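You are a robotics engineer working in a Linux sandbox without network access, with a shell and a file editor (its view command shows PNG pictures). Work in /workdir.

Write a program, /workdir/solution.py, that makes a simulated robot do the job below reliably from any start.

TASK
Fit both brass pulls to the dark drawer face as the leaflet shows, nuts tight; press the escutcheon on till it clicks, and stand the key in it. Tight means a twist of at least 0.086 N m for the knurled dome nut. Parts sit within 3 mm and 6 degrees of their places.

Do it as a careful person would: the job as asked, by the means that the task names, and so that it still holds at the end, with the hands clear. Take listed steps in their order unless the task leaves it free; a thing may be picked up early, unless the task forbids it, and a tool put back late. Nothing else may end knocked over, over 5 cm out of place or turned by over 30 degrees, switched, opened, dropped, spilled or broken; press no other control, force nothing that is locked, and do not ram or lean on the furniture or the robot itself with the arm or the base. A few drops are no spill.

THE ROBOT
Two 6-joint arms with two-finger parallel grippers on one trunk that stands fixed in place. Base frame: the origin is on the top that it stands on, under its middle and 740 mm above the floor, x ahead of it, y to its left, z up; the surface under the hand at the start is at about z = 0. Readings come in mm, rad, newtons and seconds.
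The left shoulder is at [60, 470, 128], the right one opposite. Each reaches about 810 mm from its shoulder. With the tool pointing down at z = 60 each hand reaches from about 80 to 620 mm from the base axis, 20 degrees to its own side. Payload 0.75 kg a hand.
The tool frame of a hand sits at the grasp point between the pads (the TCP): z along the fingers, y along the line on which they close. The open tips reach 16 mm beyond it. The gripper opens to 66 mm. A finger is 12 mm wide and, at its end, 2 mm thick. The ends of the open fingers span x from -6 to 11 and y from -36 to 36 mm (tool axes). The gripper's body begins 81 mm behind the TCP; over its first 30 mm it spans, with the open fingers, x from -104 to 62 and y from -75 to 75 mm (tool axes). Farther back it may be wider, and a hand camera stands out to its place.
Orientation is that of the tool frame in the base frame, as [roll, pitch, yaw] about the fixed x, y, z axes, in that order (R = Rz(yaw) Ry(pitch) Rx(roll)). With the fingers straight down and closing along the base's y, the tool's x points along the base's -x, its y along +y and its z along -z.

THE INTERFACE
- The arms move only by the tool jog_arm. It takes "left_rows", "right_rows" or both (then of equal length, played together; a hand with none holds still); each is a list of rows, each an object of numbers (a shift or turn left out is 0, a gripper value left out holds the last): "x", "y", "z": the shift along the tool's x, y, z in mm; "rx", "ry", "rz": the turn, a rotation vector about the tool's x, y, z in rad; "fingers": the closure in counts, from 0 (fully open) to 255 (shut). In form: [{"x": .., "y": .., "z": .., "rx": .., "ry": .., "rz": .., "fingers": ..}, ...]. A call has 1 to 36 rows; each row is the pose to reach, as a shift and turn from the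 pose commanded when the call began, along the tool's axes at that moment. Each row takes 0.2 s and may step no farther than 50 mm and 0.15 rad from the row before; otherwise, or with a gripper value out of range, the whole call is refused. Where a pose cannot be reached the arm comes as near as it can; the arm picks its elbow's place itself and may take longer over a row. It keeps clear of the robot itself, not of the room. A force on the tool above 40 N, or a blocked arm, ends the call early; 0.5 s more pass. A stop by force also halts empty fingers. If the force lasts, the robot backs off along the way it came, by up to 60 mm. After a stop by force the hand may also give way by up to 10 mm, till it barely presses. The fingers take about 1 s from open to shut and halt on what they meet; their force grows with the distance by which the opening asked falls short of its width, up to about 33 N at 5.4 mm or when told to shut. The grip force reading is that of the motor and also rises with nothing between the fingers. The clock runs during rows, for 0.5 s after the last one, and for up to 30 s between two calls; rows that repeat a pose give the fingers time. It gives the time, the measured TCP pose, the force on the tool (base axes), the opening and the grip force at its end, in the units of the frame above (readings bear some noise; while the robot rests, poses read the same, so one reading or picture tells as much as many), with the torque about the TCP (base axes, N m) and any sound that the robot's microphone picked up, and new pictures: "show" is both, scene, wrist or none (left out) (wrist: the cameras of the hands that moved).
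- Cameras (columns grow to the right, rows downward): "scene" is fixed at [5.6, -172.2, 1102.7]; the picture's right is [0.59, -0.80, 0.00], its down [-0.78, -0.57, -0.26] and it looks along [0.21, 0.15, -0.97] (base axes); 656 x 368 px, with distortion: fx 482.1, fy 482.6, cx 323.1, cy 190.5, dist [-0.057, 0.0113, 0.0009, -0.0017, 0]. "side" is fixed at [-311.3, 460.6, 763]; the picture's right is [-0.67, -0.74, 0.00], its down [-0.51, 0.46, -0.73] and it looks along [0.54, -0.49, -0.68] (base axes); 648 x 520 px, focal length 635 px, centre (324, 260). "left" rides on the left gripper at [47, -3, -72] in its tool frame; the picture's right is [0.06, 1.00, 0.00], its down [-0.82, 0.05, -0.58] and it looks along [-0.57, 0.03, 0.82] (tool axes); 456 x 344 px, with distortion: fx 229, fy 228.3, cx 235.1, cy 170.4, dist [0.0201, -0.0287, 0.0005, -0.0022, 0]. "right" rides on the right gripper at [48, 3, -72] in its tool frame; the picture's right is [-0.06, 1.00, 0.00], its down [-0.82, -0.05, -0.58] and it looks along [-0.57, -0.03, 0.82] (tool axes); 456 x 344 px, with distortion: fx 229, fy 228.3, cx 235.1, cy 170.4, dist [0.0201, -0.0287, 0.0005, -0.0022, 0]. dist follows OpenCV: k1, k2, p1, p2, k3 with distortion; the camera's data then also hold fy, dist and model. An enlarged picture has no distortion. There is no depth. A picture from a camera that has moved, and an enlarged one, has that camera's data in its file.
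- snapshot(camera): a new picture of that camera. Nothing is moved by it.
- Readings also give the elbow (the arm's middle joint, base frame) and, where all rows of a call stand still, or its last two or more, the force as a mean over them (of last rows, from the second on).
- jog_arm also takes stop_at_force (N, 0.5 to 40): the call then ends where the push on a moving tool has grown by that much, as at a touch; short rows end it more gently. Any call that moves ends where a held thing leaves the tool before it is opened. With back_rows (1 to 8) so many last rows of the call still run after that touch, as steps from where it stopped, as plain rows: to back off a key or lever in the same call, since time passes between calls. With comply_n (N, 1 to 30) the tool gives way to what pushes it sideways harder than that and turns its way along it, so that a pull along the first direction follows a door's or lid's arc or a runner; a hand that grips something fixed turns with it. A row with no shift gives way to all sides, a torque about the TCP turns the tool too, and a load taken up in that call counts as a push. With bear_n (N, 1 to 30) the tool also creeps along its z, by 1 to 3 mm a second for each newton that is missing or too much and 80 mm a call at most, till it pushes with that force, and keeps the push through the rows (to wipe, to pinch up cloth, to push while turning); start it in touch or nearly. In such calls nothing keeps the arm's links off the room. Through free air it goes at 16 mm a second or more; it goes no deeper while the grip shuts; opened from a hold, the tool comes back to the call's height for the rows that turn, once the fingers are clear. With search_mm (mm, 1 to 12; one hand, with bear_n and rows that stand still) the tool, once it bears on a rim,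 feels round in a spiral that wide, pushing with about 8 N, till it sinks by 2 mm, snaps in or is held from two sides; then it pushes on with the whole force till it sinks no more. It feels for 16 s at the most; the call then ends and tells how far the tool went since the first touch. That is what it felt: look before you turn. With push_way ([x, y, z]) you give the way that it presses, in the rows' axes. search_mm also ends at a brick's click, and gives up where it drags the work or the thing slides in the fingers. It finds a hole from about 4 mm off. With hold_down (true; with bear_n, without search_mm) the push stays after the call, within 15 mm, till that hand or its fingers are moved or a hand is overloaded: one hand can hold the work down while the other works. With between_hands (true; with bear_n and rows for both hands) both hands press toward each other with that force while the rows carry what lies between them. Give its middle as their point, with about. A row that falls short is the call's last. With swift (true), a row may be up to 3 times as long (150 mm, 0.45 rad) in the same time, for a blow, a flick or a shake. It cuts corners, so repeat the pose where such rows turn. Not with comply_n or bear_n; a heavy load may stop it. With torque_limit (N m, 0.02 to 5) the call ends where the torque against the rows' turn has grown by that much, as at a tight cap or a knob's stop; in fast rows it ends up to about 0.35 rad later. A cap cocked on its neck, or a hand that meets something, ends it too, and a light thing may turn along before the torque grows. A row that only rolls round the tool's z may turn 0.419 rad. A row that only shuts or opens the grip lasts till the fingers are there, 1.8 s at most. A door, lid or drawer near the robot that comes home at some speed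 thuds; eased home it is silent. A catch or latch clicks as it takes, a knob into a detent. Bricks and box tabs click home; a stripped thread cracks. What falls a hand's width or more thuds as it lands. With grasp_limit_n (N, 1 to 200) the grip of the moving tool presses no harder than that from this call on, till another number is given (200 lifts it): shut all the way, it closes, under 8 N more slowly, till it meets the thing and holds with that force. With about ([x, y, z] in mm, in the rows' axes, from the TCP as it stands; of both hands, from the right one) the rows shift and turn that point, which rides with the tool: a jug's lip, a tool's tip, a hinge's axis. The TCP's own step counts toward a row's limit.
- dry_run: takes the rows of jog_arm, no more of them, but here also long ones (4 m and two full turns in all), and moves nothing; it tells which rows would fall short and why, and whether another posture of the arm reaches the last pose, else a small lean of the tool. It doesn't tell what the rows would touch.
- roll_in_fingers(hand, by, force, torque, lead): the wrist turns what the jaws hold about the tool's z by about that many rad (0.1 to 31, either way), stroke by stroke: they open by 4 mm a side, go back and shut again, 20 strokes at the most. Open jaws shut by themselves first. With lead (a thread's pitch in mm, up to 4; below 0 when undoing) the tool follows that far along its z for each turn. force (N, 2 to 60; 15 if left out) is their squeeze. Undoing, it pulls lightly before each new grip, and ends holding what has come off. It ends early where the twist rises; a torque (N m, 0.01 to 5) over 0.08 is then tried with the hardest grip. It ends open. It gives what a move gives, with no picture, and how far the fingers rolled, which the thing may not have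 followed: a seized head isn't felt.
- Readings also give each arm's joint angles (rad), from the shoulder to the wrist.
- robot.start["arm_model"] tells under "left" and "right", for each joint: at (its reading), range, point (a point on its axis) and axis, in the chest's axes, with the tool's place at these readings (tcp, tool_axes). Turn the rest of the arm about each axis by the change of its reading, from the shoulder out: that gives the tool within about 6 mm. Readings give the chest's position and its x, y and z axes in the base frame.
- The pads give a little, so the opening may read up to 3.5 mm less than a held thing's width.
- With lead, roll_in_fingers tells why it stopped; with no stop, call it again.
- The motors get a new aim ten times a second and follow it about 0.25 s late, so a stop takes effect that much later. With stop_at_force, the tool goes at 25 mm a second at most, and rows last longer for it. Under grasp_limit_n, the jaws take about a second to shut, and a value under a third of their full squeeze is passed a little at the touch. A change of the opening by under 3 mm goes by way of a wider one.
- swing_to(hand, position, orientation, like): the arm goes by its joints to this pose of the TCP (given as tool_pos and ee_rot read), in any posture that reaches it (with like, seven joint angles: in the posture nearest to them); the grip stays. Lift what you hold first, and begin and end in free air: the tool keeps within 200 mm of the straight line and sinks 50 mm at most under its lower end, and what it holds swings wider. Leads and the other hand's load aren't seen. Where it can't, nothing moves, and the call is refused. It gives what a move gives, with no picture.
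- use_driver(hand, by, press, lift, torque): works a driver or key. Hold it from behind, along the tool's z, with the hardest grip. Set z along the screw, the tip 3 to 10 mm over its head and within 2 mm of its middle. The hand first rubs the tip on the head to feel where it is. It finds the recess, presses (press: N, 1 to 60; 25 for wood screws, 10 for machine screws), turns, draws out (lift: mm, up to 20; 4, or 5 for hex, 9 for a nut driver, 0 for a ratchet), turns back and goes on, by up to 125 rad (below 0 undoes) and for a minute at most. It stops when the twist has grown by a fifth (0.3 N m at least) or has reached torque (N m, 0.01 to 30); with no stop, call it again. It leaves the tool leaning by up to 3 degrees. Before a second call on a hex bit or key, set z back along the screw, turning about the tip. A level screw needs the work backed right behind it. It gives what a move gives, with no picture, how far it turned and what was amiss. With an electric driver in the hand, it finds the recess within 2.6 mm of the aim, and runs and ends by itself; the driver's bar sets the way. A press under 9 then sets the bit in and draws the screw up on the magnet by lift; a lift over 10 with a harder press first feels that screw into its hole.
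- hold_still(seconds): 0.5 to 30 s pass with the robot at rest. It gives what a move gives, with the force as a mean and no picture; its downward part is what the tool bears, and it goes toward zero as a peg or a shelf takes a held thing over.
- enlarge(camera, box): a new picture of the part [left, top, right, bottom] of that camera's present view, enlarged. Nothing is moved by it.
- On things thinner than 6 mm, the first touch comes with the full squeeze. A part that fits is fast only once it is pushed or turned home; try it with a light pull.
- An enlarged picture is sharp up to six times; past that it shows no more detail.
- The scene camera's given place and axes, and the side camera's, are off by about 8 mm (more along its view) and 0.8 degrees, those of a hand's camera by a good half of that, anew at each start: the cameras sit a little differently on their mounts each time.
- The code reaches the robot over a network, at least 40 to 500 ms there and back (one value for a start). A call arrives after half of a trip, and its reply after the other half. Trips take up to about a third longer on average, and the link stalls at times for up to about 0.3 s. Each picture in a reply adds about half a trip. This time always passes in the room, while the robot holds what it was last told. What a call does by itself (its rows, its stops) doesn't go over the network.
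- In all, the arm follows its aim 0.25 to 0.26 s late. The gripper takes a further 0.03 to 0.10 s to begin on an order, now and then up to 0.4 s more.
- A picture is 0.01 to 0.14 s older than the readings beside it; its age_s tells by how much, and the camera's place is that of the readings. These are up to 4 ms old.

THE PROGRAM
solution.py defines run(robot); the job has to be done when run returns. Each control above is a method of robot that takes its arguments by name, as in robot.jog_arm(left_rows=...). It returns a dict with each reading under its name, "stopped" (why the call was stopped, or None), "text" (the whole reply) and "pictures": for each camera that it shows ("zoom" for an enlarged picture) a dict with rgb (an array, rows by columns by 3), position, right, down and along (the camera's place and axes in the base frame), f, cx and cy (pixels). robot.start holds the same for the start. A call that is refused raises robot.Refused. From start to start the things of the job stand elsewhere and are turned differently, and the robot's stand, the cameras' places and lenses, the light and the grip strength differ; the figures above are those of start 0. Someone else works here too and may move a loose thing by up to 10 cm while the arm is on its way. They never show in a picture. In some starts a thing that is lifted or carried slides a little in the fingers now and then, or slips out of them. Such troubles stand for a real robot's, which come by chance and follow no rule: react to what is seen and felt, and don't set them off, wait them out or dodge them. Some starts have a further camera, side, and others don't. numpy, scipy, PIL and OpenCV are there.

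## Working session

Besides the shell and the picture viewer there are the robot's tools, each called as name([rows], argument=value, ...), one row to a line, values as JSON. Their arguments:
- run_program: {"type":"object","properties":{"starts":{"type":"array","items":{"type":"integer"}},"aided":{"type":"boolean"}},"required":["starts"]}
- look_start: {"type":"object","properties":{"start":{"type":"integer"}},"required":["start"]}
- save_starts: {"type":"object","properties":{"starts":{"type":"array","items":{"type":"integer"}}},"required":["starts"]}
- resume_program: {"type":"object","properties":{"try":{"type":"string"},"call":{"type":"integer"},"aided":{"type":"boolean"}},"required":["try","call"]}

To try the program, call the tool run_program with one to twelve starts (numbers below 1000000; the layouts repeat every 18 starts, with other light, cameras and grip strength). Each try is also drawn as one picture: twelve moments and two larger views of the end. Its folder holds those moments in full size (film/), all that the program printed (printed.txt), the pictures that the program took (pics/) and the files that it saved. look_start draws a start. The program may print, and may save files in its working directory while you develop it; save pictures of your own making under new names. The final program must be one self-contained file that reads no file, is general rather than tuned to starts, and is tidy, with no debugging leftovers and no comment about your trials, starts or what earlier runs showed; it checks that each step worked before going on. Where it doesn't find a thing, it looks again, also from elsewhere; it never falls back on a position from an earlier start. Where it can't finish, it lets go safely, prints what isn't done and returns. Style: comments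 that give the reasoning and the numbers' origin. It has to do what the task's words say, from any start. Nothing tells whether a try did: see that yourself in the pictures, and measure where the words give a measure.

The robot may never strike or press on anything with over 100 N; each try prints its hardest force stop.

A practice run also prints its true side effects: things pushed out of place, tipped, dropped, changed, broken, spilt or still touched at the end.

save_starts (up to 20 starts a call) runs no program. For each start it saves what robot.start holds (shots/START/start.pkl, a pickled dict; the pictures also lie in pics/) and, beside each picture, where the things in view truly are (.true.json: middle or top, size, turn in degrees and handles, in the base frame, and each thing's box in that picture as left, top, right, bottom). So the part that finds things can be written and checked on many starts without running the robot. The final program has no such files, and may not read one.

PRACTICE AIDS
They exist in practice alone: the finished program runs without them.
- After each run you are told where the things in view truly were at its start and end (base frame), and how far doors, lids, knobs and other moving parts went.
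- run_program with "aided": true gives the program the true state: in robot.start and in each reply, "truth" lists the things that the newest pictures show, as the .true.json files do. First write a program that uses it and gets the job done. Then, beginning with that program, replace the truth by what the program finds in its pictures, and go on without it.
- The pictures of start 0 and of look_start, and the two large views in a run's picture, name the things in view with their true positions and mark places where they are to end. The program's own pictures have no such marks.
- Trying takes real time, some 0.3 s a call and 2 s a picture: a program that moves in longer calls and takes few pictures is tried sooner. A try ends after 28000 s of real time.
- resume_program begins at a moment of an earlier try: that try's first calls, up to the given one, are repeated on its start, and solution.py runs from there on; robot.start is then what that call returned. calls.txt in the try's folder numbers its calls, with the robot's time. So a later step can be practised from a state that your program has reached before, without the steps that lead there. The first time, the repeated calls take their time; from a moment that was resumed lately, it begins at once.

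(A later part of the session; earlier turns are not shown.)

```bash
cd /workdir; ls; wc -l src/*; cat dev/build.py; cat dev/job.py; cat dev/slide.py
```

```text
dev
mont.py
pics
runs
shots
solution.py
src
start0
truth.py
v
   140 src/10_math.py
   207 src/20_view.py
   124 src/30_shapes.py
   170 src/40_parts.py
   353 src/50_arm.py
   243 src/55_room.py
   157 src/60_calibration.py
   185 src/65_finding.py
   291 src/70_plans.py
   201 src/80_job.py
   471 src/90_fitting.py
  2542 total
# build.py [extra dev files...] -> solution.py ; with no args builds the final program
import sys,glob
s=''.join(open(f).read() for f in sorted(glob.glob('/workdir/src/*.py')))
if len(sys.argv)>1:
    for f in ['dev/harness.py']+sys.argv[1:]: s+='\n'+open('/workdir/'+f).read()
open('/workdir/solution.py','w').write(s); compile(s,'solution.py','exec'); print(len(s.splitlines()),'lines')
import io
def P3(p): return '%s y%.0f t%.0f'%(p.p.round(1),p.yaw*57.3,p.tilt*57.3)
class _P(pickle.Pickler):
    def persistent_id(s,o):
        if isinstance(o,type) and o.__name__ in('Pose','Arm','Thing','View') : return ('class',o.__name__)
        if isinstance(o,Kind): return ('kind',o.name)
        if isinstance(o,Rec): return ('robot',)
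class _U(pickle.Unpickler):
    def persistent_load(s,i):
        return globals()[i[1]] if i[0]=='class' else {k.name:k for k in HOLDS}[i[1]] if i[0]=='kind' else REC[0]
def dumps(o):
    f=io.BytesIO(); _P(f,4).dump(o); return zlib.compress(f.getvalue())
def loads(b): return _U(io.BytesIO(zlib.decompress(b))).load()
def light(o,**k):
    o=copy.copy(o); o.__dict__.update(k); return o
def checkpoint(b,what):
    arms=[]
    for a in b.arms:
        w=View.__new__(View); w.__dict__={k:a.whole.__dict__[k] for k in('lens','dist','size','zoom','camera')}
        arms.append(light(a,whole=w,reply={k:v for k,v in a.reply.items() if k!='pictures'}))
    d={k:v for k,v in b.__dict__.items() if k not in('room','arms','things','carried','robot','begun')}
    d.update(arms=arms,begun=b.begun and (b.arms.index(b.begun[0]),)+tuple(b.begun[1:]),things=[light(t,views=[]) for t in b.things],carried=b.carried and (b.arms.index(b.carried[0]),)+tuple(b.carried[1:]))
    keep('check',what=what,blob=dumps(d)); log('CHECK',what)
def keep_room(b): keep('room',blob=dumps({k:getattr(b.room,k) for k in('bare','board','leaflet','fixed','open','low','trays')}))
def restore(blob,room):
    b=Fitter.__new__(Fitter); b.__dict__.update(loads(blob)); b.room=Room(b.arms); b.room.__dict__.update(loads(room)); b.refurnish()
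    if b.carried: b.carried=(b.arms[b.carried[0]],)+tuple(b.carried[1:])
    if b.begun: b.begun=(b.arms[b.begun[0]],)+tuple(b.begun[1:])
    return b
def state(b):
    return dict(face=(b.face.R,b.face.p),arms=[(a.offsets,(a.base.R,a.base.p),a.mount.R,a.mount.p,a.balance,a.bias,a.learned,a.given_mount.R) for a in b.arms])
def wrap_(owner,name,after=None,before=None):
    f=owner[name] if isinstance(owner,dict) else getattr(owner,name)
    def g(*a,**k):
        if before: before(*a,**k)
        r=f(*a,**k)
        if after: after(r,*a,**k)
        return r
    if isinstance(owner,dict): owner[name]=g
    else: setattr(owner,name,g)
def _seen(v,s,*a): v.n=REC[0].n; keep('view',arm=s.name,q=s.q,cam=(v.camera.R,v.camera.p),gap=s.gap,balance=s.balance,args=a)
def F(a): return np.round(a.reply[a.name+'_contact_force']).astype(int)
def _agree(r,kind,pose,views):
    if sys._getframe(2).f_code.co_name!='rated':
        who=sys._getframe(2).f_code.co_name; keep('fit',who=who,kind=kind.name,R=pose.R,p=pose.p,views=[v.n for v in views],score=r); log('   fit',who,kind.name,P3(pose),'%.2f'%r)
def _ident(r,kinds,views,place,face):
    place=place.place
    log(' identify',[k.name[:3] for k in kinds],place.round(),'->','%.2f'%r[0],r[1] and r[1].name,r[2] and P3(r[2]))
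    keep('fit',who='identify',kind=r[1] and r[1].name,R=r[2] and r[2].R,p=r[2].p if r[2] else place,views=[v.n for v in views],score=r[0])
def install():
    G=globals()
    wrap_(Arm,'look',_seen); wrap_(G,'agreement',_agree); wrap_(G,'identify',_ident)
    wrap_(Bench,'sighted',lambda r,b,v,t,w:(r or w==130) and log(' sighted' if w==130 else ' REST',t.place.round(),'%.0f'%t.size,'->',*['%d,%d/%d'%(*x.place[:2],x.size) for x in r]))
    wrap_(Bench,'take_stock',lambda r,b,v:log('stock',*['%s%d,%d/%d'%(t.metal[0],*t.place[:2],t.size) for t in b.things]))
    wrap_(Fitter,'advance',before=lambda b,k:checkpoint(b,k.name))
    wrap_(Fitter,'mount',before=lambda b,s:(checkpoint(b,'mount'),log(' MOUNT',b.carried[1].name,b.carried[0].name,s.p.round(1))))
    wrap_(Fitter,'secure',after=lambda r,b,k,**kw:log('DONE',k.name,'t=%.0f'%max(a.reply['time_s'] for a in b.arms)))
    wrap_(Fitter,"ways",lambda r,b,t,g,**k:(len(r)<2 or g is not square_grips) and log('  ways',g.__name__,len(r),'best %.1f'%min([w[0] for w in r]+[99])))
    wrap_(Arm,'lower',lambda r,a,*x:log('   lower left %.1f'%r))
    wrap_(Fitter,'withstands',lambda r,b,a:log('  withstands',r,'fr %.3f'%np.median(a.frictions)))
    wrap_(Fitter,'press_home',before=lambda b:log(' PRESS'))
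    wrap_(G,'shows_keyway',lambda r,p,v:log('  keyway',P3(p),len(v),'%.0f'%r))
    wrap_(Fitter,'pick',before=lambda b,a,t,tool:log(' PICK',t.kind.name,a.name,P3(t.pose),'tool t%.0f q5 %.1f'%(180-tool.tilt*57.3,a.solve(tool)[5])),after=lambda r,b,a,t,tool:log('  held',P3(b.carried[2]),'gap',a.gap,a.reply[a.name+'_gripper_force']))
    wrap_(Fitter,'put',before=lambda b,tool:log(' PUT',b.carried[1].name,b.carried[0].name,P3(tool@b.carried[2]),'tool t%.0f'%(180-tool.tilt*57.3)))
    wrap_(Fitter,'measure_held',lambda r,b,a,k,h,s:log('  in hand moved',(r.p-h.p).round(1),(turn_of(r.R@h.R.T)*57.3).round(1),'gap',a.gap))
    wrap_(Fitter,'free_hands',before=lambda b:checkpoint(b,'free_hands'))
    S={}
    wrap_(Arm,'settle',before=lambda a,pose,pt,*x,**k:S.update(n=REC[0].n,goal=pose(pt),pt=pt),after=lambda r,a,pose,pt,*x,**k:log('   settle in %d'%(REC[0].n-S['n']),(a.tool(pt)-pose(pt)).round(1)))
    wrap_(Arm,'sink',lambda r,a,d,pt,*x,**k:log('   sink %.1f'%d,(a.tool(pt)-S['goal']).round(1) if np.allclose(S.get('pt',9),pt) else a.tool(pt).round(1),F(a)))
    wrap_(Arm,'roll',lambda r,a,ang,*x,**k:log('   roll %.2f q5 %.2f T %.2f'%(ang,a.q[5],a.twist),a.tool((0,0,TIPS)).round(1),'gap',a.gap,a.reply['stopped'] or ''))
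    wrap_(Arm,'grip',lambda r,a,g:g==0 and log('   shut',a.gap))
    def _read(r,a,reply):
        if REC[0] and (reply.get('stopped') or 'heard' in reply['text']): log('   !!',[l[:260] for l in reply['text'].splitlines() if not l.startswith(('left','right','time','chest'))])
    wrap_(Arm,'read',_read)
    _init=Trouble.__init__
    def init(s,*a):
        _init(s,*a); log('TROUBLE',*a); S['t']=S.get('t',0)+1
        if S['t']>MOST: raise RuntimeError('too many troubles')
    Trouble.__init__=init
    wrap_(Bench,'learn',lambda r,b:(log('face',P3(b.face),'cpu %.0f'%time.process_time()),keep('state',**state(b)),keep_room(b)))
RESUME=None; ONLY={}; MOST=40
_run=run
def run(robot):
    robot=REC[0]=Rec(robot); install()
    try:
        if RESUME:
            b=restore(*[base64.b64decode(x) for x in RESUME]); keep('state',**state(b)); keep_room(b); log('resumed')
            resumed(b)
        else:
            for pos,kinds in ONLY.items():
                if np.allclose(robot.start['left_tool_pos'],pos,atol=.3):
                    for k in list(SEATS):
                        v=SEATS.pop(k)
                        if k.name[:3] in kinds: SEATS[k]=v
            _run(robot)
    except Exception: log(traceback.format_exc()); print(traceback.format_exc()[-120:])
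    log('END cpu %.0f'%time.process_time())
def resumed(b):
    try:
        if b.carried or b.begun: b.free_hands()
        for kind,seats in b.seats.items():
            if seats: b.persist(partial(b.advance,kind),lambda:not seats,12+6*len(seats))
    except Trouble as t: print('Giving up',t)
    b.withdraw()
FORCED=[None]
def forced_plan(room, arms, kind, pose):
    """The best (arm, tool pose, shift) for drawing a part out of a nook where the open
    fingers do not fit. The nearly shut fingertips rest on its top, astride its highest point."""
    cloud = pose(kind.shape.cloud)
    top = pose(UP * WAIST[kind] if kind.round else HOLDS[kind].tips)
    top[2] = cloud[np.linalg.norm((cloud - top)[:, :2], axis=1) < 5, 2].max()
    core = 0.6 * thinned(cloud, 60) + 0.4 * pose(kind.middle)       # its rim may touch a wall already
    shifts = [(0, FORCED[0])]
    plans = []
    for (cost, shift), facing, tilt, lean, ahead in product(
            shifts, (1, -1), np.arange(-5, 6) * 0.12, np.arange(-3, 4) * 0.14, (-2, 0, 2)):
        # Friction alone does not draw it, so the hand goes along its closing line.
        axes = hand_axes(angle_about(UP, Y_AXIS, facing * shift), tilt) @ turn(X_AXIS * lean)
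        tool = placed(axes, (3.2 + ahead, 0, TIPS), top)
        cost += 10 * (abs(tilt) + abs(lean)) + abs(ahead) + 3 * DICE.random()
        cost += sum(room.finger_squeeze(end, [ASTRIDE]) for end in (tool, tool.moved(shift)))
        plans.append((cost, tool, shift))
    plans = [(cost + room.squeeze(arm, tool, 20) + room.squeeze(arm, tool.moved(shift), 20), arm, tool, shift)
             for cost, tool, shift in sorted(plans, key=lambda plan: plan[0])[:600] for arm in arms]
    cost, *plan = min(plans, key=lambda plan: plan[0], default=[np.inf])
    if cost == np.inf:
        raise Trouble(f"there is no way to get at the {kind.name}")
    return plan



def _run(robot):
    global sliding_plan
    real=sliding_plan
    b=Fitter(robot); b.prepare(); F_=b.face.inverse()
    def known(t):
        p=t.place; k=t.kind
        if not t.pose and t in b.things: b.examine(t)
        c=[x for x in b.things if x.pose and length(x.place-p)<45 and (k is None or x.kind is k)]
        return min(c,key=lambda x:length(x.place-p)) if c else None
    def slid(t,what):
        p0,tilt=t.pose(t.kind.middle),t.pose.tilt; k=t.kind
        b.slide(t); t=known(t)
        log('SLID',what,k.name,'from',F_(p0).round(),'t%.0f'%(tilt*57.3),'to',t and F_(t.pose(t.kind.middle)).round(),t and 't%.0f'%(t.pose.tilt*57.3))
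        return t
    def rescue(t,skip=False):
        for n in range(6):
            if not t: log('RESCUE lost'); return
            try:
                ways=(not skip and b.ways(t,tipped_grips)) or b.ways(t,cramped_grips,most=30)
                log('RESCUE',n,t.kind.name,F_(t.pose(t.kind.middle)).round(),'t%.0f'%(t.pose.tilt*57.3),len(ways),'%.1f'%min([w[0] for w in ways]+[99]))
                if ways:
                    a,i,pl=resting_plan(b.room,b.arms,t.kind,[(c,a,tool.inverse()@t.pose) for c,a,tool in ways],b.seats[t.kind])
                    b.pick(a,t,ways[i][2]); t=b.put(pl); log('RESCUE ok'); return known(t)
                b.room.spurned=[]; t=slid(t,'out')
            except Trouble: b.free_hands(); t=known(t)
    small=sorted([t for t in b.things if t.metal=='brass' and t.size<30],key=lambda t:abs(abs(F_(t.place)[1])-52)+max(abs(F_(t.place)[0])-175,0))
    done=[]
    for n,t in enumerate(small[:4]):
        t=t in b.things and known(t)
        if t: done.append(rescue(t,True) if n<2 else t)
    corners=[(1,-1),(1,1),(-1,-1),(1,-1)]
    for t in [t for t in done if t and t.kind.round and t.pose.tilt<0.2]:
        try:
            sx,sy=corners.pop(0); k=t.kind; rad=8.5 if k is COLLAR else 7
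            spot=b.face((sx*(110-rad-26),sy*(52+rad+7),-36))
            if any(length(o.place-spot)<45 for o in b.things if o is not t): log('corner busy'); continue
            ways=[w for w in b.ways(t,square_grips)]; plans=[]
            for c,a,tool in ways:
                held=tool.inverse()@t.pose
                for yaw in AROUND:
                    pl=placed(hand_axes(yaw,0),held.p,spot); plans.append((c+b.room.squeeze(a,pl,20)+b.room.finger_squeeze(pl,(HOLDS[k].opening,14)),a,tool,pl))
            c,a,tool,pl=min(plans,key=lambda p:p[0],default=(np.inf,0,0,0))
            if c==np.inf: log('no corner plan'); continue
            b.pick(a,t,tool); t=b.put(pl); t.pose=None; t=known(t)
            FORCED[0]=(b.face((sx*(110-rad-2),sy*(52+rad+2),-36))-t.pose.p)*(1.1,1.1,0); sliding_plan=forced_plan
            try: t=slid(t,'in')
            finally: sliding_plan=real
            rescue(t)
        except Trouble: b.free_hands()
    b.withdraw()
```

```bash
cd /workdir; cat src/70_plans.py
```

```text
# ---------------------------------------------------------------- choosing grips

class Hold:
    """How a kind of part is held, and how it goes to its seat. All in mm.

    tips: where the middle of the fingertips goes, in the part's axes. The pads close
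    along the part's y, and on flat parts reach a little below the underside.
    across: that point's x in the tool frame; the pads' middle is at 3.2, but a nut
    has to sit on the wrist's axis.
    opening, release: the gaps for taking it and for letting go.
    shut: the range of gaps that read with it held, which is its width less the pads' give.
    entry: how far above its seat it first meets the studs, lugs, pins or keyhole.
    spare: how much higher the tips may stop and still have a firm hold.
    others: further grips for a flat part whose usual one is barred, as (x, y, heading)."""

    def __init__(self, tips, across, opening, release, shut, entry, spare, others=()):
        self.tips, self.point = np.array(tips, float), np.array([across, 0, TIPS])
        self.opening, self.release, self.shut, self.entry = opening, release, shut, entry
        self.spare, self.others = spare, others

    def holds(self, gap):
        return self.shut[0] < gap < self.shut[1]


HOLDS = {PLATE: Hold((0, 2, -2), 3.2, 64, 60, (23, 53), 21, 2.6,
                     [(-21.5, 2.3, 0), (21.5, 2.3, 0), (-43, 1.4, 0), (43, 1.4, 0)]),
         BAIL: Hold((0, -38, -3.3), 3.2, 21, 18, (1, 9.5), 4, 3.2,
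                    [(-17.5, -38, 0), (17.5, -38, 0), (-31, -24.5, np.pi / 2), (31, -24.5, np.pi / 2)]),
         COLLAR: Hold((0, 0, 5), 2.2, 34, 28, (9.5, 18.5), 19, 4),
         NUT: Hold((0, 0, 0.7), 0.0, 32, 24, (11, 15), 6.5, 4),
         ESCUTCHEON: Hold((0, 1.4, -1.2), 3.2, 58, 52, (34, 50), 5.5, 2, [(0, 0, np.pi / 2)]),
         KEY: Hold((0, 0, BOW_MIDDLE), 3.2, 44, 40, (21, 28), 19.6, 5)}

# The hand tips this far about its closing line before its body comes near the bench.
TILTS = (-0.62, -0.55, -0.45, -0.25, 0.0, 0.25, 0.5, 0.62, 0.7, 0.77)
# With a plate that hangs from it by one end, the hand is high enough to tip much farther.
OVERTURNING = (1.35, 1.5)
# Where the round parts' widest band is, and how far from upright parts still fall upright:
# collar and nut would tip over at 27 and 51 degrees, going by their base and centre of mass.
WAIST = {COLLAR: 8.9, NUT: 5.0}
RIGHTS_ITSELF = {COLLAR: 0.26, NUT: 0.46, PLATE: 1.2, BAIL: 0.5, ESCUTCHEON: 0.5}
ASTRIDE = 5.0           # the fingers' gap for sliding a part
NUT_SWING = 2.7         # the wrist rolls this far to either side of its middle


def placed(axes, point, place):
    """The pose with these axes that has its point at the place."""
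    return Pose(axes, place - axes @ point)


def lowest_tip(tool, gap):
    return tool(finger_points(gap, [0]))[:, 2].min()


def between_pads(kind, held):
    """y and z of what lies between the pads, of a part that has this pose in the tool frame."""
    x, y, z = held(kind.shape.cloud).T
    between = (np.abs(x - 3.2) < 6) & (np.abs(y) < HOLDS[kind].opening / 2)
    return y[between], z[between]


def opening_for(kind, held):
    """The gap for taking a part so. A plate is narrower toward its ends."""
    needed = 2 * np.abs(between_pads(kind, held)[0]).max(initial=0) + 13
    return min(HOLDS[kind].opening, needed if kind is PLATE else np.inf)


def bite(kind, held):
    """How far both pads reach down past the places where they meet the part."""
    y, z = between_pads(kind, held)
    return TIPS - max(z[y > y.max() - 0.3].min(), z[y < y.min() + 0.3].min()) if len(y) else 0.0


def sunk(kind, pose, tool):
    """How far the open fingertips would be in the bench, tray or drawer face under a part."""
    lowest = kind.lowest(pose)
    floor = max(height for height in (0, TRAY_HEIGHT, FACE_HEIGHT) if height < max(lowest, 0) + 3)
    return (lowest if lowest < floor + 3 else floor) - lowest_tip(tool, opening_for(kind, tool.inverse() @ pose))


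def square_grips(kind, pose):
    """The (cost, tool pose) of every hold in which a part that lies so can be fitted."""
    hold = HOLDS[kind]
    if kind is KEY:
        # Across the bow, with the tips 6 mm past its middle, so that the camera has the
        # key's whole outline. Tipping the hand adds to the reach.
        return [(4 * abs(tilt), placed(pose.R @ hand_axes(yaw, tilt), hold.point - 6 * UP, pose(hold.tips)))
                for yaw in (0, np.pi) for tilt in (0, -0.2, -0.35, -0.45, -0.55, -0.65)]
    if not kind.round:
        return [(0, placed(pose.R @ hand_axes(yaw, 0), hold.point, pose(hold.tips)))
                for yaw in (0, np.pi) if pose.tilt < 1]
    return [(0, placed(hand_axes(yaw, 0), hold.point, pose(hold.tips))) for yaw in AROUND if pose.tilt < 0.2]


def tipped_grips(kind, pose):
    """The same for holds that only serve to move a part on the bench.

    The hand tips about its closing line: to lean away from the mast or the leaflet,
    or to turn over a part that is not upright. Where there is no room for that, the
    fingers take the part at another place or heading, or the hand leans a little
    along its closing line."""
    hold = HOLDS[kind]
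    if kind is KEY:
        return []
    if not kind.round:
        found, pose = [], pose @ OVER if pose.tilt > 2 else pose
        tips = [(tilt, 0) for tilt in TILTS[:7]] + [(0, lean) for lean in (-0.2, -0.13, 0.13, 0.2)]
        # A part that leans is taken with the hand more level than it, so that the upper
        # finger is sure to reach it. A sheet's lower edge is then squeezed toward the
        # fingertip, so for sheets it is by 3 degrees only.
        shares = [0] if pose.tilt < 0.12 else [0, 0.5, 1] if kind is BAIL else [0.05 / pose.tilt]
        for (x, y, heading), yaw, (tilt, lean), share in product(
                [(*hold.tips[:2], 0), *hold.others], (0, np.pi), tips, shares):
            axes = (turn(share * turn_of(aligning(pose.R[:, 2], UP))) @ pose.R
                    @ hand_axes(yaw + heading, tilt) @ turn(X_AXIS * lean))
            tool = placed(axes, (3.2 + 3 * np.sign(tilt), 0, TIPS), pose((x, y, hold.tips[2])))
            found.append((3 * abs(tilt) + (6 + 60 * pose.tilt) * abs(lean) + (x / 25) ** 2 + 0.3 * share,
                          tool.raised(-abs(axes[:, 1] @ pose.R[:, 2]) * hold.shut[1] / 2)))
        return found
    heading = angle_about(UP, X_AXIS, pose.R[:, 2])
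    if 0.2 < pose.tilt < 2.9:
        turns = [(0, heading + yaw, tilt) for yaw in (0, np.pi) for tilt in TILTS]
        turns += [(5, heading + yaw, 0) for yaw in np.radians([-135, -90, -45, 45, 90, 135])]
    else:
        turns = [(0, yaw, tilt) for yaw in AROUND for tilt in TILTS]
    return [(cost + 3 * abs(tilt), waist_grip(kind, pose, yaw, tilt)) for cost, yaw, tilt in turns]


def cramped_grips(kind, pose):
    """The same for a round part in a nook, drawn at random. The part may be 2.5 mm off the
    middle of the 10 mm pads, and 5 mm nearer to one of them, which leaves it 3 mm of room."""
    return [(3 * abs(tilt) + abs(x) + abs(y) / 3, waist_grip(kind, pose, yaw, tilt, x, y))
            for yaw, tilt, x, y in DICE.uniform(-1, 1, (2000 * kind.round, 4)) * (np.pi, 0.6, 2.5, 5)]


def waist_grip(kind, pose, yaw, tilt, x=0.0, y=0.0):
    """The tool's pose with the fingertips 4 mm past a round part's waist, if the ground lets them."""
    tool = placed(hand_axes(yaw, tilt), (3.2 + x, y, TIPS - 4), pose(UP * WAIST[kind]))
    return tool.raised(max(kind.lowest(pose) + 1 - lowest_tip(tool, 0), 0))


def is_square(held):
    """Whether a part's top faces the palm, going by its pose in the tool frame."""
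    return angle_between(held.R[:, 2], -UP) < 0.2


def clutter(thing, tool):
    """How unlike the ground round the part it looks where the fingertips would land."""
    landing = tool(finger_points(HOLDS[thing.kind].opening, [0]))
    around = thing.place + np.c_[ring(0, 0, thing.radius), np.zeros(24)]
    costs = [0.0]
    for view in thing.views:
        (usual, _), (found, plain) = (view.sample(view.hues, view.pixels(p)) for p in (around, landing))
        costs += list(np.abs(found - np.median(usual, axis=0)).sum(1)[plain])
    return 6 * float(np.mean(costs))


def ways_to_take(room, arms, thing, grips):
    """The (cost, arm, tool pose) of those grips that an arm can get."""
    kind, hold, ways = thing.kind, HOLDS[thing.kind], []
    for cost, tool in grips(kind, thing.pose):
        if kind is not KEY:             # which would be in its own way
            tool = tool.raised(max(sunk(kind, thing.pose, tool), 0))
            cost += room.finger_squeeze(tool, (hold.opening, hold.shut[0])) + clutter(thing, tool)
        if kind in FLAT:
            depth = bite(kind, tool.inverse() @ thing.pose)
            cost += np.inf if depth < 0.8 else 4 * max(1.6 - depth, 0)
        if cost < np.inf and not room.spurns(tool):
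            ways += [(cost + room.squeeze(arm, tool, 20), arm, tool) for arm in arms]
    return [way for way in ways if way[0] < np.inf]


def seating(arm, kind, held, seat):
    """The tool's pose that has the part, held so in the tool frame, on its seat."""
    if not kind.round:
        return seat @ held.inverse()
    heading = angle_about(UP, X_AXIS, seat.p - arm.shoulder)
    return placed(hand_axes(heading + NUT_SWING * (kind is NUT), 0), held.p, seat.p)


def direct_plan(room, thing, ways, seats):
    """The best (cost, arm, tool pose, seat) that takes a part straight to a seat, or None."""
    kind, plans = thing.kind, []
    for (cost, arm, tool), seat in product(ways, seats):
        there = seating(arm, kind, tool.inverse() @ thing.pose, seat)
        cost += room.squeeze(arm, there, HOLDS[kind].entry + 10) + length(seat.p - thing.place) / 50
        plans.append((cost, arm, tool, seat))
    return min((plan for plan in plans if plan[0] < np.inf), key=lambda plan: plan[0], default=None)


def sliding_plan(room, arms, kind, pose):
    """The best (arm, tool pose, shift) for drawing a part out of a nook where the open
    fingers do not fit. The nearly shut fingertips rest on its top, astride its highest point."""
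    cloud = pose(kind.shape.cloud)
    top = pose(UP * WAIST[kind] if kind.round else HOLDS[kind].tips)
    top[2] = cloud[np.linalg.norm((cloud - top)[:, :2], axis=1) < 5, 2].max()
    core = 0.6 * thinned(cloud, 60) + 0.4 * pose(kind.middle)       # its rim may touch a wall already
    shifts = []
    for shift in np.c_[ring(0, 0, 30, 12), np.zeros(12)]:
        if room.at(room.close, np.linspace(core, core + shift, 6)[1:]).max() < cloud[:, 2].min() + 4:
            ways = ways_to_take(room, arms, Thing.known(kind, pose.moved(shift)), tipped_grips)
            shifts.append((50 / (len(ways) + 2) + 40 / (room.at(room.space, top + shift) + 5), shift))
    plans = []
    for (cost, shift), facing, tilt, lean, ahead in product(
            shifts, (1, -1), np.arange(-5, 6) * 0.12, np.arange(-3, 4) * 0.14, (-2, 0, 2)):
        # Friction alone does not draw it, so the hand goes along its closing line.
        axes = hand_axes(angle_about(UP, Y_AXIS, facing * shift), tilt) @ turn(X_AXIS * lean)
        tool = placed(axes, (3.2 + ahead, 0, TIPS), top)
        cost += 10 * (abs(tilt) + abs(lean)) + abs(ahead) + 3 * DICE.random()
        cost += sum(room.finger_squeeze(end, [ASTRIDE]) for end in (tool, tool.moved(shift)))
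        plans.append((cost, tool, shift))
    plans = [(cost + room.squeeze(arm, tool, 20) + room.squeeze(arm, tool.moved(shift), 20), arm, tool, shift)
             for cost, tool, shift in sorted(plans, key=lambda plan: plan[0])[:600] for arm in arms]
    cost, *plan = min(plans, key=lambda plan: plan[0], default=[np.inf])
    if cost == np.inf:
        raise Trouble(f"there is no way to get at the {kind.name}")
    return plan


def fallen(kind, pose):
    """How a part comes to lie when let go on the bench, or None if that is uncertain."""
    tilt = 0.0 if pose.tilt < RIGHTS_ITSELF[kind] else np.pi / 2 if kind.round else np.pi
    if tilt and abs(pose.tilt - tilt) > 0.26:
        return None
    axis = pose.R[:, 2]
    wanted = unit(axis * (1, 1, 0)) * np.sin(tilt) + UP * np.cos(tilt)
    points = pose(kind.shape.cloud)
    edge = points[points[:, 2].argmin()]        # that it tips about
    lying = placed(aligning(axis, wanted) @ pose.R, pose.inverse()(edge), edge)
    return lying.raised(-kind.lowest(lying))


def setting_tilts(kind):
    return TILTS + OVERTURNING * (kind is PLATE)


def moves_left(room, arms, thing, seats):
    """About how many more times a part has to be set down before it can be fitted."""
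    if thing.pose.tilt < 0.2:
        ways = ways_to_take(room, arms, thing, square_grips)
        plan = direct_plan(room, thing, ways, seats)
        # Nearer the line between the arms, the other one is likelier to take over.
        return plan[0] / 20 if plan else 1 + abs(thing.place[1]) / 1000 + 0.5 * (not ways)
    righting = [cost for cost, _, tool in ways_to_take(room, arms, thing, tipped_grips)
                for tilt in (TILTS[0], setting_tilts(thing.kind)[-1])
                if angle_between(hand_axes(0, tilt) @ tool.R.T @ thing.pose.R[:, 2], UP) < RIGHTS_ITSELF[thing.kind]]
    return 2 + min(righting, default=20) / 20


def resting_plan(room, arms, kind, choices, seats):
    """The best (arm, choice's index, tool pose) for setting a part down on the bare bench.

    choices lists (cost, arm, the part's pose in the tool frame). This serves to pass a
    part to the other arm and to right one that lies on its side or its head. Places and
    turns are drawn at random, more of the places from where both arms reach."""
    roomy = np.min([np.hypot(room.x - arm.shoulder[0], room.y - arm.shoulder[1]) for arm in arms], axis=0) > 230
    spots = room.cells[roomy & (room.space > 20) & (room.x > 90) & (room.x < 560) & (np.abs(room.y) < 480)]
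    odds = np.where((np.abs(spots[:, 1]) < 100) & (spots[:, 0] < 400), 8.0, 1.0)
    groups = {}         # by how the part comes to lie
    for (index, (cost, arm, held)), tilt in product(enumerate(choices), setting_tilts(kind)):
        pose = Pose(hand_axes(0, tilt)) @ held
        lying = fallen(kind, pose)
        if lying and not (tilt and is_square(held)):
            cost += 6 * abs(lying.tilt - pose.tilt) + abs(tilt)
            groups.setdefault(round(lying.tilt), []).append((cost, index, tilt))
    cloud = thinned(kind.shape.cloud, 80)
    fingers = finger_points(HOLDS[kind].opening, (0, 12))
    for steps, group in sorted(groups.items()) if len(spots) else []:
        drawn, plans = [], []
        for spot in DICE.choice(spots, 4000, p=odds / odds.sum()):
            cost, index, tilt = group[DICE.integers(len(group))]
            _, arm, held = choices[index]
            tool = placed(hand_axes(DICE.uniform(-np.pi, np.pi), tilt), held(kind.middle), spot)
            points = tool(np.r_[held(cloud), fingers])
            tool, free = tool.raised(-points[:, 2].min()), room.at(room.space, points).min()
            lying = free > 8 and arm.reaches(tool) and fallen(kind, tool @ held)
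            if lying and room.at(room.space, lying(cloud)).min() > 8:
                drawn.append((cost + 25 / min(free, 35), index, tool, lying))
        for cost, index, tool, lying in sorted(drawn, key=lambda item: item[0] + abs(item[2].p[1]) / 100):
            arm = choices[index][1]
            cost += room.squeeze(arm, tool, 20)
            if cost < np.inf:
                left = moves_left(room, arms, Thing.known(kind, lying), seats)
                plans.append((left + cost / 20, arm, index, tool))
                if len(plans) >= 250 or sum(plan[0] < steps + 0.9 for plan in plans) >= 20:
                    break
        if plans:
            return min(plans, key=lambda plan: plan[0])[1:]
    raise Trouble(f"there is no way to take the {kind.name} and set it down")
```

```bash
cd /workdir; cat src/90_fitting.py
```

```text
# ---------------------------------------------------------------- fitting

KEY_DEPTH = 18.0         # of the keyhole
# Each kind's seats in the drawer face's axes, in the leaflet's order. The bail's wire
# lies on the plate, the collar's neck stands on the plate, and the nut on the collar.
SEATS = {PLATE: [(-105, 4, 0), (105, 4, 0)], BAIL: [(-105, 4, 4), (105, 4, 4)],
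         COLLAR: STUDS + 2 * UP, NUT: STUDS + 14.5 * UP,
         ESCUTCHEON: [KEYHOLE], KEY: [KEYHOLE - KEY_DEPTH * UP]}
# Where to aim next when a part stands on its stud, along the tool's x and y. The holes
# leave about a millimetre, and one picture tells the tool's x less well than its y.
NUDGES = [(0, 0), (0, 0), (1, 0), (-1, 0), (0, 1), (0, -1),
          (0, 0), (1, 1), (-1, -1), (1, -1), (-1, 1), (2, 0), (-2, 0)]
# The twist to give a nut, in N m: the task's 0.086, and twice the reading's scatter of 0.03.
TIGHT = 0.15
ROLLED_OFF = "left the tool"        # the robot's words for a stop at which the pads have lost their hold


class Fitter(Bench):
    """Carries the parts to the drawer face and fits them."""

    def __init__(self, robot):
        super().__init__(robot)
        self.seats = {}         # by kind, those that are still to be filled
        self.carried = None     # (arm, kind, the part's pose in the tool frame)
        self.taken_at = None    # the tool's pose when it last took a part
        self.begun = None       # (arm, seat, the tool's pose there) while a part may be on its seat
        self.lost = False       # whether a part has gone to some unknown place

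    def has_clicked(self):
        """Whether the escutcheon is fast. It snaps as its catch takes, and pops if that lets go."""
        return [sound for sound in self.sounds if sound in ("snap", "pop")][-1:] == ["snap"]

    # -- carrying

    def carry(self, arm, kind, held):
        self.carried = arm, kind, held
        arm.load = held(thinned(kind.shape.cloud, 40))

    def let_go(self, arm, gap):
        self.carried, arm.load = None, np.zeros((0, 3))
        arm.relax()
        arm.grip(gap)

    def rise(self, arm):
        self.room.go(arm, self.room.perch(arm, arm.tool.raised(30)))

    def hover(self, arm, tool, gap):
        self.use(arm).grip(gap)
        self.room.go(arm, self.room.perch(arm, tool.raised(35)), rest=0)
        arm.anchor()

    def descend(self, arm, tool, point, push=0.0):
        """Brings the open fingers down to a pose; gives the height at which they stop short."""
        arm.move(arm.poised(tool, point, 14), step=15, rest=3)
        arm.settle(tool, point, 14, within=1.0)
        short = arm.lower(tool, point, push)
        # Without a push, the shoulder's friction alone may hold it 2 or 3 mm up.
        return arm.lower(tool, point, 1.5) if short > 1.8 and not push else short

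    def pick(self, arm, thing, tool):
        """Takes a part with the planned grip."""
        kind, hold = thing.kind, HOLDS[thing.kind]
        planned, pose, thing.pose = tool.inverse() @ thing.pose, thing.pose, None
        failures = sum(length(other.p - tool.p) < kind.size for other in self.room.spurned)
        self.room.spurned.append(tool)      # unless it turns out well
        opening = opening_for(kind, planned)
        self.hover(arm, tool, opening)
        if arm.tool.inverse()(thing.place)[0] > 30:     # from so high, a tipped hand's camera looks past it
            arm.move(tool.raised(35))
        # A last look, in the very posture of the grip and with the hand that takes it.
        view = self.look(arm, thing.place, thing.size + 40)
        pose = refined(kind, pose, [view], [4, 4, 0.7, 0.01, 0.01, 0.05], [5, 3, 1.5, 0.8])
        if agreement(kind, pose, [view]) < 0.55:
            self.room.spurned.pop()
            raise Trouble(f"the {kind.name} is not where it was seen")
        # From above, the key's bow may have hidden the slot for its bit; from here it does not.
        if kind is KEY and oriented(KEY, pose, [view, *thing.views]) is not pose:
            thing.pose, thing.views = pose @ ABOUT_FACE, [view, *thing.views]
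            self.room.spurned.pop()
            raise Trouble("the key's bit points the other way")
        # Where the part lies on the ground, the fingertips are to press on that: enough to
        # stay on it, if the hand leans and its lower finger rises in closing its 6.5 mm.
        tool = pose @ planned.inverse()
        push = (2 + 6.5 * abs(tool.R[2, 1])) * (sunk(kind, pose, tool) > -1.5)
        short = self.descend(arm, tool, hold.point, push)
        if short > hold.spare and failures < 3:
            raise Trouble(f"the fingers land on something beside the {kind.name}")
        self.taken_at = arm.tool
        held = arm.tool.inverse() @ pose
        held.p[1] = planned.p[1]        # the pads centre it
        arm.grip(0)
        if not hold.holds(arm.gap):
            gap = arm.gap
            self.let_go(arm, opening)
            raise Trouble(f"the fingers shut to {gap} mm, which is not a {kind.name}")
        self.things.remove(thing)
        self.refurnish()
        self.carry(arm, kind, held)
        arm.move(arm.tool.raised(20), step=8, rest=0)
        self.check_grip(arm, kind)
        self.room.spurned.pop()

    def check_grip(self, arm, kind):
        if not HOLDS[kind].holds(arm.gap):
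            raise Trouble(f"the {kind.name} has slipped in the fingers")

    def put(self, tool):
        """Sets the carried part down on the bench; gives it as a loose thing."""
        arm, kind, held = self.carried
        hold = HOLDS[kind]
        self.room.go(arm, tool.raised(16), rest=0)
        self.check_grip(arm, kind)
        arm.move(tool.raised(7), step=5)
        arm.lower(tool, hold.point, 4)
        planned = tool @ held
        lying = fallen(kind, planned) or planned
        thing = Thing.known(kind, lying.moved((arm.tool(held.p) - planned.p) * (1, 1, 0)))
        if not is_square(held):
            thing.pose = None           # it may roll or fall otherwise
        self.things.append(thing)
        self.refurnish()
        self.let_go(arm, hold.opening)
        self.rise(arm)
        return thing

    def slide(self, thing):
        """Draws a part to where it can be taken, pressing on it with about 4 N."""
        pose, thing.pose = thing.pose, None
        arm, tool, shift = sliding_plan(self.room, self.arms, thing.kind, pose)
        self.hover(arm, tool, ASTRIDE)
        self.descend(arm, tool, np.array([3.2, 0, TIPS]), 4)
        pressing = arm.tool.raised(-4)
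        arm.move(pressing, pressing.moved(shift), step=4)
        thing.place = thing.place + 0.7 * shift     # it slips a little under the fingertips
        self.rise(arm)

    def showing(self, arm, kind, held, seat):
        """A pose near the seat at which the held part stands out from what lies below it."""
        there = seating(arm, kind, held, seat)
        if kind is KEY:     # against the bare wood in front of the escutcheon
            there = there.raised(KEY_DEPTH + 25)
            eye, middle = there(arm.mount.p), (there @ held)(KEY.middle)
            behind = eye + (middle - eye) * (eye[2] - FACE_HEIGHT) / (eye[2] - middle[2])
            return there.moved(self.face((DICE.uniform(-10, 10), -30, 0)) - behind)
        brass = np.concatenate([thinned(self.fixed_brass(), 1500)] + [thing.points[::4] for thing in self.things])
        options = []
        for shift in np.r_[[(0, 0)], ring(0, 0, 40, 8), ring(0, 0, 80, 8)]:
            pose = self.room.perch(arm, there.moved((*shift, 35)))
            camera = pose @ arm.mount
            miss = miss_of(kind.shape, pose @ held, camera, unit((brass - camera.p) @ camera.R))
            options.append((np.sum(np.abs(miss) < 7) / 5 + length(shift) / 40 + 30 * (not arm.reaches(pose)), pose))
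        return min(options, key=lambda option: option[0])[1]

    def measure_held(self, arm, kind, held, seat):
        """How the part now sits in the fingers, as its pose in the tool frame."""
        self.room.go(arm, self.showing(arm, kind, held, seat))
        self.check_grip(arm, kind)
        view = self.look(arm, (arm.tool @ held)(kind.middle), 1.3 * kind.size + 10, kind.metal)
        score, pose = in_hand(kind, arm.tool @ held, view, arm.tool.R, HOLDS[kind].tips)
        before, held = held, arm.tool.inverse() @ pose
        # A collar that has rolled between the pads has the outline of one 5 mm nearer the palm.
        if score < 0.6 or (kind is COLLAR and before.p[2] - held.p[2] > 4):
            raise Trouble(f"the {kind.name} has shifted in the fingers")
        self.carry(arm, kind, held)
        if before.R[:, 1] @ held.R[:, 1] < 0 and self.room.squeeze(arm, seating(arm, kind, held, seat), 30) == np.inf:
            self.stand_key_back()
            raise Trouble("the key's bit points the other way")
        return held

    def stand_key_back(self):
        """Returns the carried key to its block."""
        arm, _, held = self.carried
        self.room.go(arm, self.taken_at.raised(35))
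        arm.settle(self.taken_at.raised(20), held.p, 4)
        arm.lower(self.taken_at, held.p)
        self.let_go(arm, HOLDS[KEY].release)
        self.begun, self.lost = None, True
        arm.move(arm.tool.raised(50))

    # -- putting on

    def thread(self, seat):
        """Starts the carried part on its studs or pins, or in its hole; gives the tool's pose when seated."""
        arm, kind, held = self.carried
        for nudge in NUDGES:
            afresh = nudge == (0, 0) or kind is KEY
            if afresh:
                held = self.measure_held(arm, kind, held, seat)
            tool = seating(arm, kind, held, seat)
            tool = tool.moved(tool.R @ (*nudge, 0) * (1, 1, 0))
            entry = tool.raised(HOLDS[kind].entry)
            if afresh:
                self.room.go(arm, arm.poised(entry, held.p, 10), rest=0)
            self.begun = arm, seat, tool
            arm.settle(entry, held.p, 4)
            self.check_grip(arm, kind)
            if self.goes_on(arm, kind, held, entry):
                return tool
            arm.sink(arm.over(entry, held.p) - 5.5, held.p)
        raise Trouble(f"the {kind.name} does not go on")

    def goes_on(self, arm, kind, held, entry):
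        """Lowers the part past its entry, and tells whether it went.

        The command goes 7 mm below the first touch. If the part stands on something,
        that makes a push of only some newtons, and the tool reads 1 to 3 mm lower."""
        arm.sink(arm.over(entry, held.p) + 7, held.p)
        if kind is NUT:
            return self.catches_thread(arm, held)
        if kind is BAIL:            # it has only 4 mm to go; the picture will tell
            return True
        if kind is ESCUTCHEON:      # fingertips that reach below it land before it does
            way = min(3.5, lowest_tip(entry, 0) - FACE_HEIGHT - 0.7)
            return self.has_clicked() or arm.over(entry, held.p) < -way
        if arm.over(entry, held.p) > -3.5:
            return False
        arm.sink(5, held.p, further=True)
        return arm.over(entry, held.p) < -7.5

    def mount(self, seat):
        """Puts the carried part on its seat and lets go of it there."""
        arm, kind, _ = self.carried
        tool, held = self.thread(seat), self.carried[2]
        # Once the escutcheon has clicked, pushing on by its rim would only lever it off again.
        if kind is not NUT and not (kind is ESCUTCHEON and self.has_clicked()):
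            # Fingertips that reach below the part land first, and it drops the rest of the way.
            tool = tool.raised(max(FACE_HEIGHT - lowest_tip(tool, 0), 0))
            self.begun = arm, seat, tool
            if HOLDS[kind].entry > 10:
                arm.move(tool.raised(3), step=5, rest=0)
            if arm.lower(tool, held.p, 6) > 4.5:
                raise Trouble(f"the {kind.name} sticks above its seat")
        self.let_go(arm, HOLDS[kind].release)

    def secure(self, kind, anew=False):
        """Makes sure of the part that was left on its seat, and makes it fast if it takes that.

        With anew, trouble has come between, and the hand first has to go back there."""
        arm, seat, tool = self.begun
        hold = HOLDS[kind]
        if anew:
            self.hover(arm, tool, hold.release)
            if kind in (COLLAR, NUT, KEY):
                self.descend(arm, tool.raised(3 * (kind is NUT)), hold.point)
        if kind is NUT:
            there = self.screws_tight(arm, seat, anew)
        elif kind in (COLLAR, KEY):
            there = self.is_felt(arm, kind)
        else:
            there = self.is_seen(arm, kind, seat)
        self.begun, self.lost = None, not there
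        if not there:
            raise Trouble(f"the {kind.name} is not on its seat")
        self.seats[kind].remove(seat)
        self.fitted.append((kind, seat))
        if kind is KEY:
            self.room.fixed = np.maximum(self.room.fixed, self.room.disc(seat.p, 16, seat(UP * KEY.size)[2]))
            self.refurnish()
        self.rise(arm)

    def is_felt(self, arm, kind):
        """Metal on metal shows no outline, so the fingers feel whether it stayed when let go."""
        arm.grip(0)
        gap = arm.gap
        self.let_go(arm, HOLDS[kind].release)
        return HOLDS[kind].holds(gap)

    def is_seen(self, arm, kind, seat):
        """Whether a flat part shows on its seat, to within 2.5 mm and 5 degrees."""
        self.rise(arm)
        arm.grip(WIDEST)
        view = self.look(arm, seat(kind.middle), kind.size + 30)
        pose = refined(kind, seat, [view], [3, 3, 0.1, 0.005, 0.005, 0.1], [4, 2, 1])
        return (agreement(kind, pose, [view]) > 0.55 and length(pose.p - seat.p) < 2.5
                and abs(wrap(pose.yaw - seat.yaw)) < np.radians(5))

    def press_home(self):
        """Presses the escutcheon with both fingertips till it clicks.

        17 mm apart, they come down between its pins and to either side of the key."""
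        point = HOLDS[ESCUTCHEON].point
        tools = [placed(hand_axes(self.face.yaw + yaw, 0), point, self.face(KEYHOLE + 1.6 * UP))
                 for yaw in (-np.pi / 2, np.pi / 2)]
        arm, tool = min(product(self.arms, tools), key=lambda way: self.room.squeeze(*way, 40))
        self.hover(arm, tool, 17)
        self.descend(arm, tool, point)
        # The arm gives about 1 mm to the newton, so these are some 8 to 22 N.
        for depth in (8, 16, 22):
            if not self.has_clicked():
                arm.sink(depth, point, further=True)
        arm.relax()
        self.rise(arm)

    # -- the nuts

    def catches_thread(self, arm, held):
        """Gives the nut on its stud one stroke, and tries it with a light pull."""
        arm.roll(NUT_SWING - arm.q[5])
        height = arm.tool(held.p)[2]
        arm.sink(-6, held.p)
        if arm.tool(held.p)[2] - height < 2.5:
            return True
        arm.sink(-8, held.p)
        arm.roll(-NUT_SWING - arm.q[5])
        return False

    def screws_tight(self, arm, seat, warily):
        """Runs a nut down its stud and tightens it; tells whether it was there to the end.

        It sinks 4.5 mm in six turns. With the fingertips 3 mm above its seat, they have
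        the knurl all the way and clear the collar. The strokes are quick till the twist
        first rises. A quick stroke ends late and swings back, so it is no proof: the nut
        is tight once it has withstood two slow strokes running, each with a fresh grip."""
        hold = HOLDS[NUT]
        heading = angle_about(UP, X_AXIS, seat.p - arm.shoulder)
        tool = placed(hand_axes(heading + NUT_SWING, 0), hold.point, seat.p + 3 * UP)
        withstood = 0
        for stroke in range(18):
            # Fingers that are off the nut's middle would brush it in turning back.
            astray = length((arm.tool(hold.point) - tool(hold.point))[:2]) > 3
            arm.sink(-15 if astray else -3, hold.point)
            arm.roll(-NUT_SWING - arm.q[5])
            arm.frictions.append(abs(arm.twist))
            if astray:
                arm.anchor()
                self.descend(arm, tool, hold.point)
            arm.settle(tool, hold.point, 0.3, within=0.6 if warily else 1.0)
            arm.grip(0)
            there = hold.holds(arm.gap)
            if there and (warily or stroke > 7):
                withstood = withstood + 1 if self.withstands(arm) else 0
            elif there:
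                warily = arm.roll(NUT_SWING - arm.q[5], 0.3, may_stop=("torque", ROLLED_OFF), torque_limit=0.08)
            self.let_go(arm, hold.release)
            if withstood == 2 or not there:
                return there
        raise Missing("a nut does not come tight")

    def withstands(self, arm):
        """Turns the nut on in small steps, for one stroke at most; tells whether it is tight.

        Past its seat the twist grows by 0.33 N m a radian. The pads hold 0.005 N m for each
        newton of their 21 to 33, so a weak grip gives way short of TIGHT, though beyond what
        the task asks: it slips at a steady twist, or rolls off round the nut."""
        twists = [0.0] * 4
        while arm.aim[5] < NUT_SWING - 0.2:
            if arm.roll(0.2, 0.1, may_stop=(ROLLED_OFF,)):
                return max(twists[-3:]) > 0.05
            twists.append(arm.twist - np.median(arm.frictions))
            if twists[-1] > TIGHT or np.mean(twists[-4:]) > 0.08:
                return True
        return False

    # -- the whole job

    def prepare(self):
        self.learn()
        self.seats = {kind: [self.face.moved(self.face.R @ at) for at in places] for kind, places in SEATS.items()}

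    def advance(self, kind):
        """Takes one such part a step on: to its seat, or else to a better place on the bench."""
        if self.begun:
            return self.secure(kind, anew=True)
        if self.lost:
            self.survey()
            self.lost = False
        seat = self.seats[kind][0] if self.carried else self.fetch(kind)
        if seat:
            self.mount(seat)
            self.secure(kind)

    def ways(self, thing, grips, most=None):
        ways = sorted(ways_to_take(self.room, self.arms, thing, grips), key=lambda way: way[0])
        return [(cost, arm, tool) for cost, arm, tool in ways[:most] if arm.is_allowed(tool)]

    def fetch(self, kind):
        """Takes up a part and gives the seat that it is for; or only moves it, and gives None."""
        wanted = self.find(kind)
        # One that reaches over it would be thrown off, so that goes first.
        thing = next((other for other in self.things if other.pose and other.overhangs(wanted)), wanted)
        ways, seats = self.ways(thing, square_grips), self.seats[thing.kind]
        plan = thing.kind is kind and direct_plan(self.room, thing, ways, seats)
        if plan:
            _, arm, tool, seat = plan
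            self.pick(arm, thing, tool)
            return seat
        if kind is KEY:     # which would not stand on the bench
            self.room.spurned, thing.pose = [], None
            raise Trouble("there is no way to take the key")
        ways = ways or self.ways(thing, tipped_grips) or self.ways(thing, cramped_grips, most=30)
        if ways:
            choices = [(cost, arm, tool.inverse() @ thing.pose) for cost, arm, tool in ways]
            arm, index, place = resting_plan(self.room, self.arms, thing.kind, choices, seats)
            self.pick(arm, thing, ways[index][2])
            self.put(place).next = True
        else:
            self.room.spurned = []
            self.slide(thing)
        return None

    def free_hands(self):
        """After trouble: brings both hands into free air, and sets down what is carried.

        The key stays in the hand, since it would not stand on the bench."""
        if self.carried:
            arm, kind, held = self.carried
            hold = HOLDS[kind]
            threaded = (kind is NUT and self.begun and arm.q[5] > 1 - NUT_SWING
                        and arm.over(self.begun[2], held.p) < hold.entry)
            if threaded or not hold.holds(arm.gap):
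                self.lost = not self.begun
                self.let_go(arm, hold.release)
            else:
                self.begun = None
        for arm in self.arms:
            if self.room.margins(arm, arm.q)[0] < 15:
                self.rise(arm)
            arm.anchor()
        if self.carried and self.carried[1] is not KEY:
            arm, kind, held = self.carried
            self.put(resting_plan(self.room, self.arms, kind, [(0, arm, held)], self.seats[kind])[2]).pose = None

    def persist(self, step, done, rounds):
        """Repeats a step till it is done, freeing the hands after each trouble."""
        troubled = False
        for _ in range(rounds):
            try:
                if troubled:
                    self.free_hands()
                troubled = False
                step()
            except Missing:
                raise
            except Trouble as trouble:
                print(f"Trying again, as {trouble}.")
                troubled = True
            if done():
                return
        raise Missing("the same step has failed too often")

    def work(self):
        self.persist(self.prepare, lambda: self.seats, 3)
        for kind, seats in self.seats.items():
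            self.persist(partial(self.advance, kind), lambda: not seats, 14 + 8 * len(seats))
            if kind in (ESCUTCHEON, KEY) and not self.has_clicked():
                self.persist(self.press_home, self.has_clicked, 4)

    def withdraw(self):
        """Leaves both hands empty and clear of the work. A key still held goes back in its block."""
        self.free_hands()
        if self.carried:
            self.stand_key_back()
        for arm in self.arms:
            self.park(arm)


def run(robot):
    fitter = Fitter(robot)
    for stage in (fitter.work, fitter.withdraw):
        try:
            stage()
        except Trouble as trouble:
            print(f"Giving up, as {trouble}.")
    for kind, places in SEATS.items():
        left = len(fitter.seats.get(kind, places))
        if left:
            print(f"Not done: {kind.name}, {left} of {len(places)}.")
    if not fitter.has_clicked():
        print("Not done: the escutcheon has not clicked.")
```

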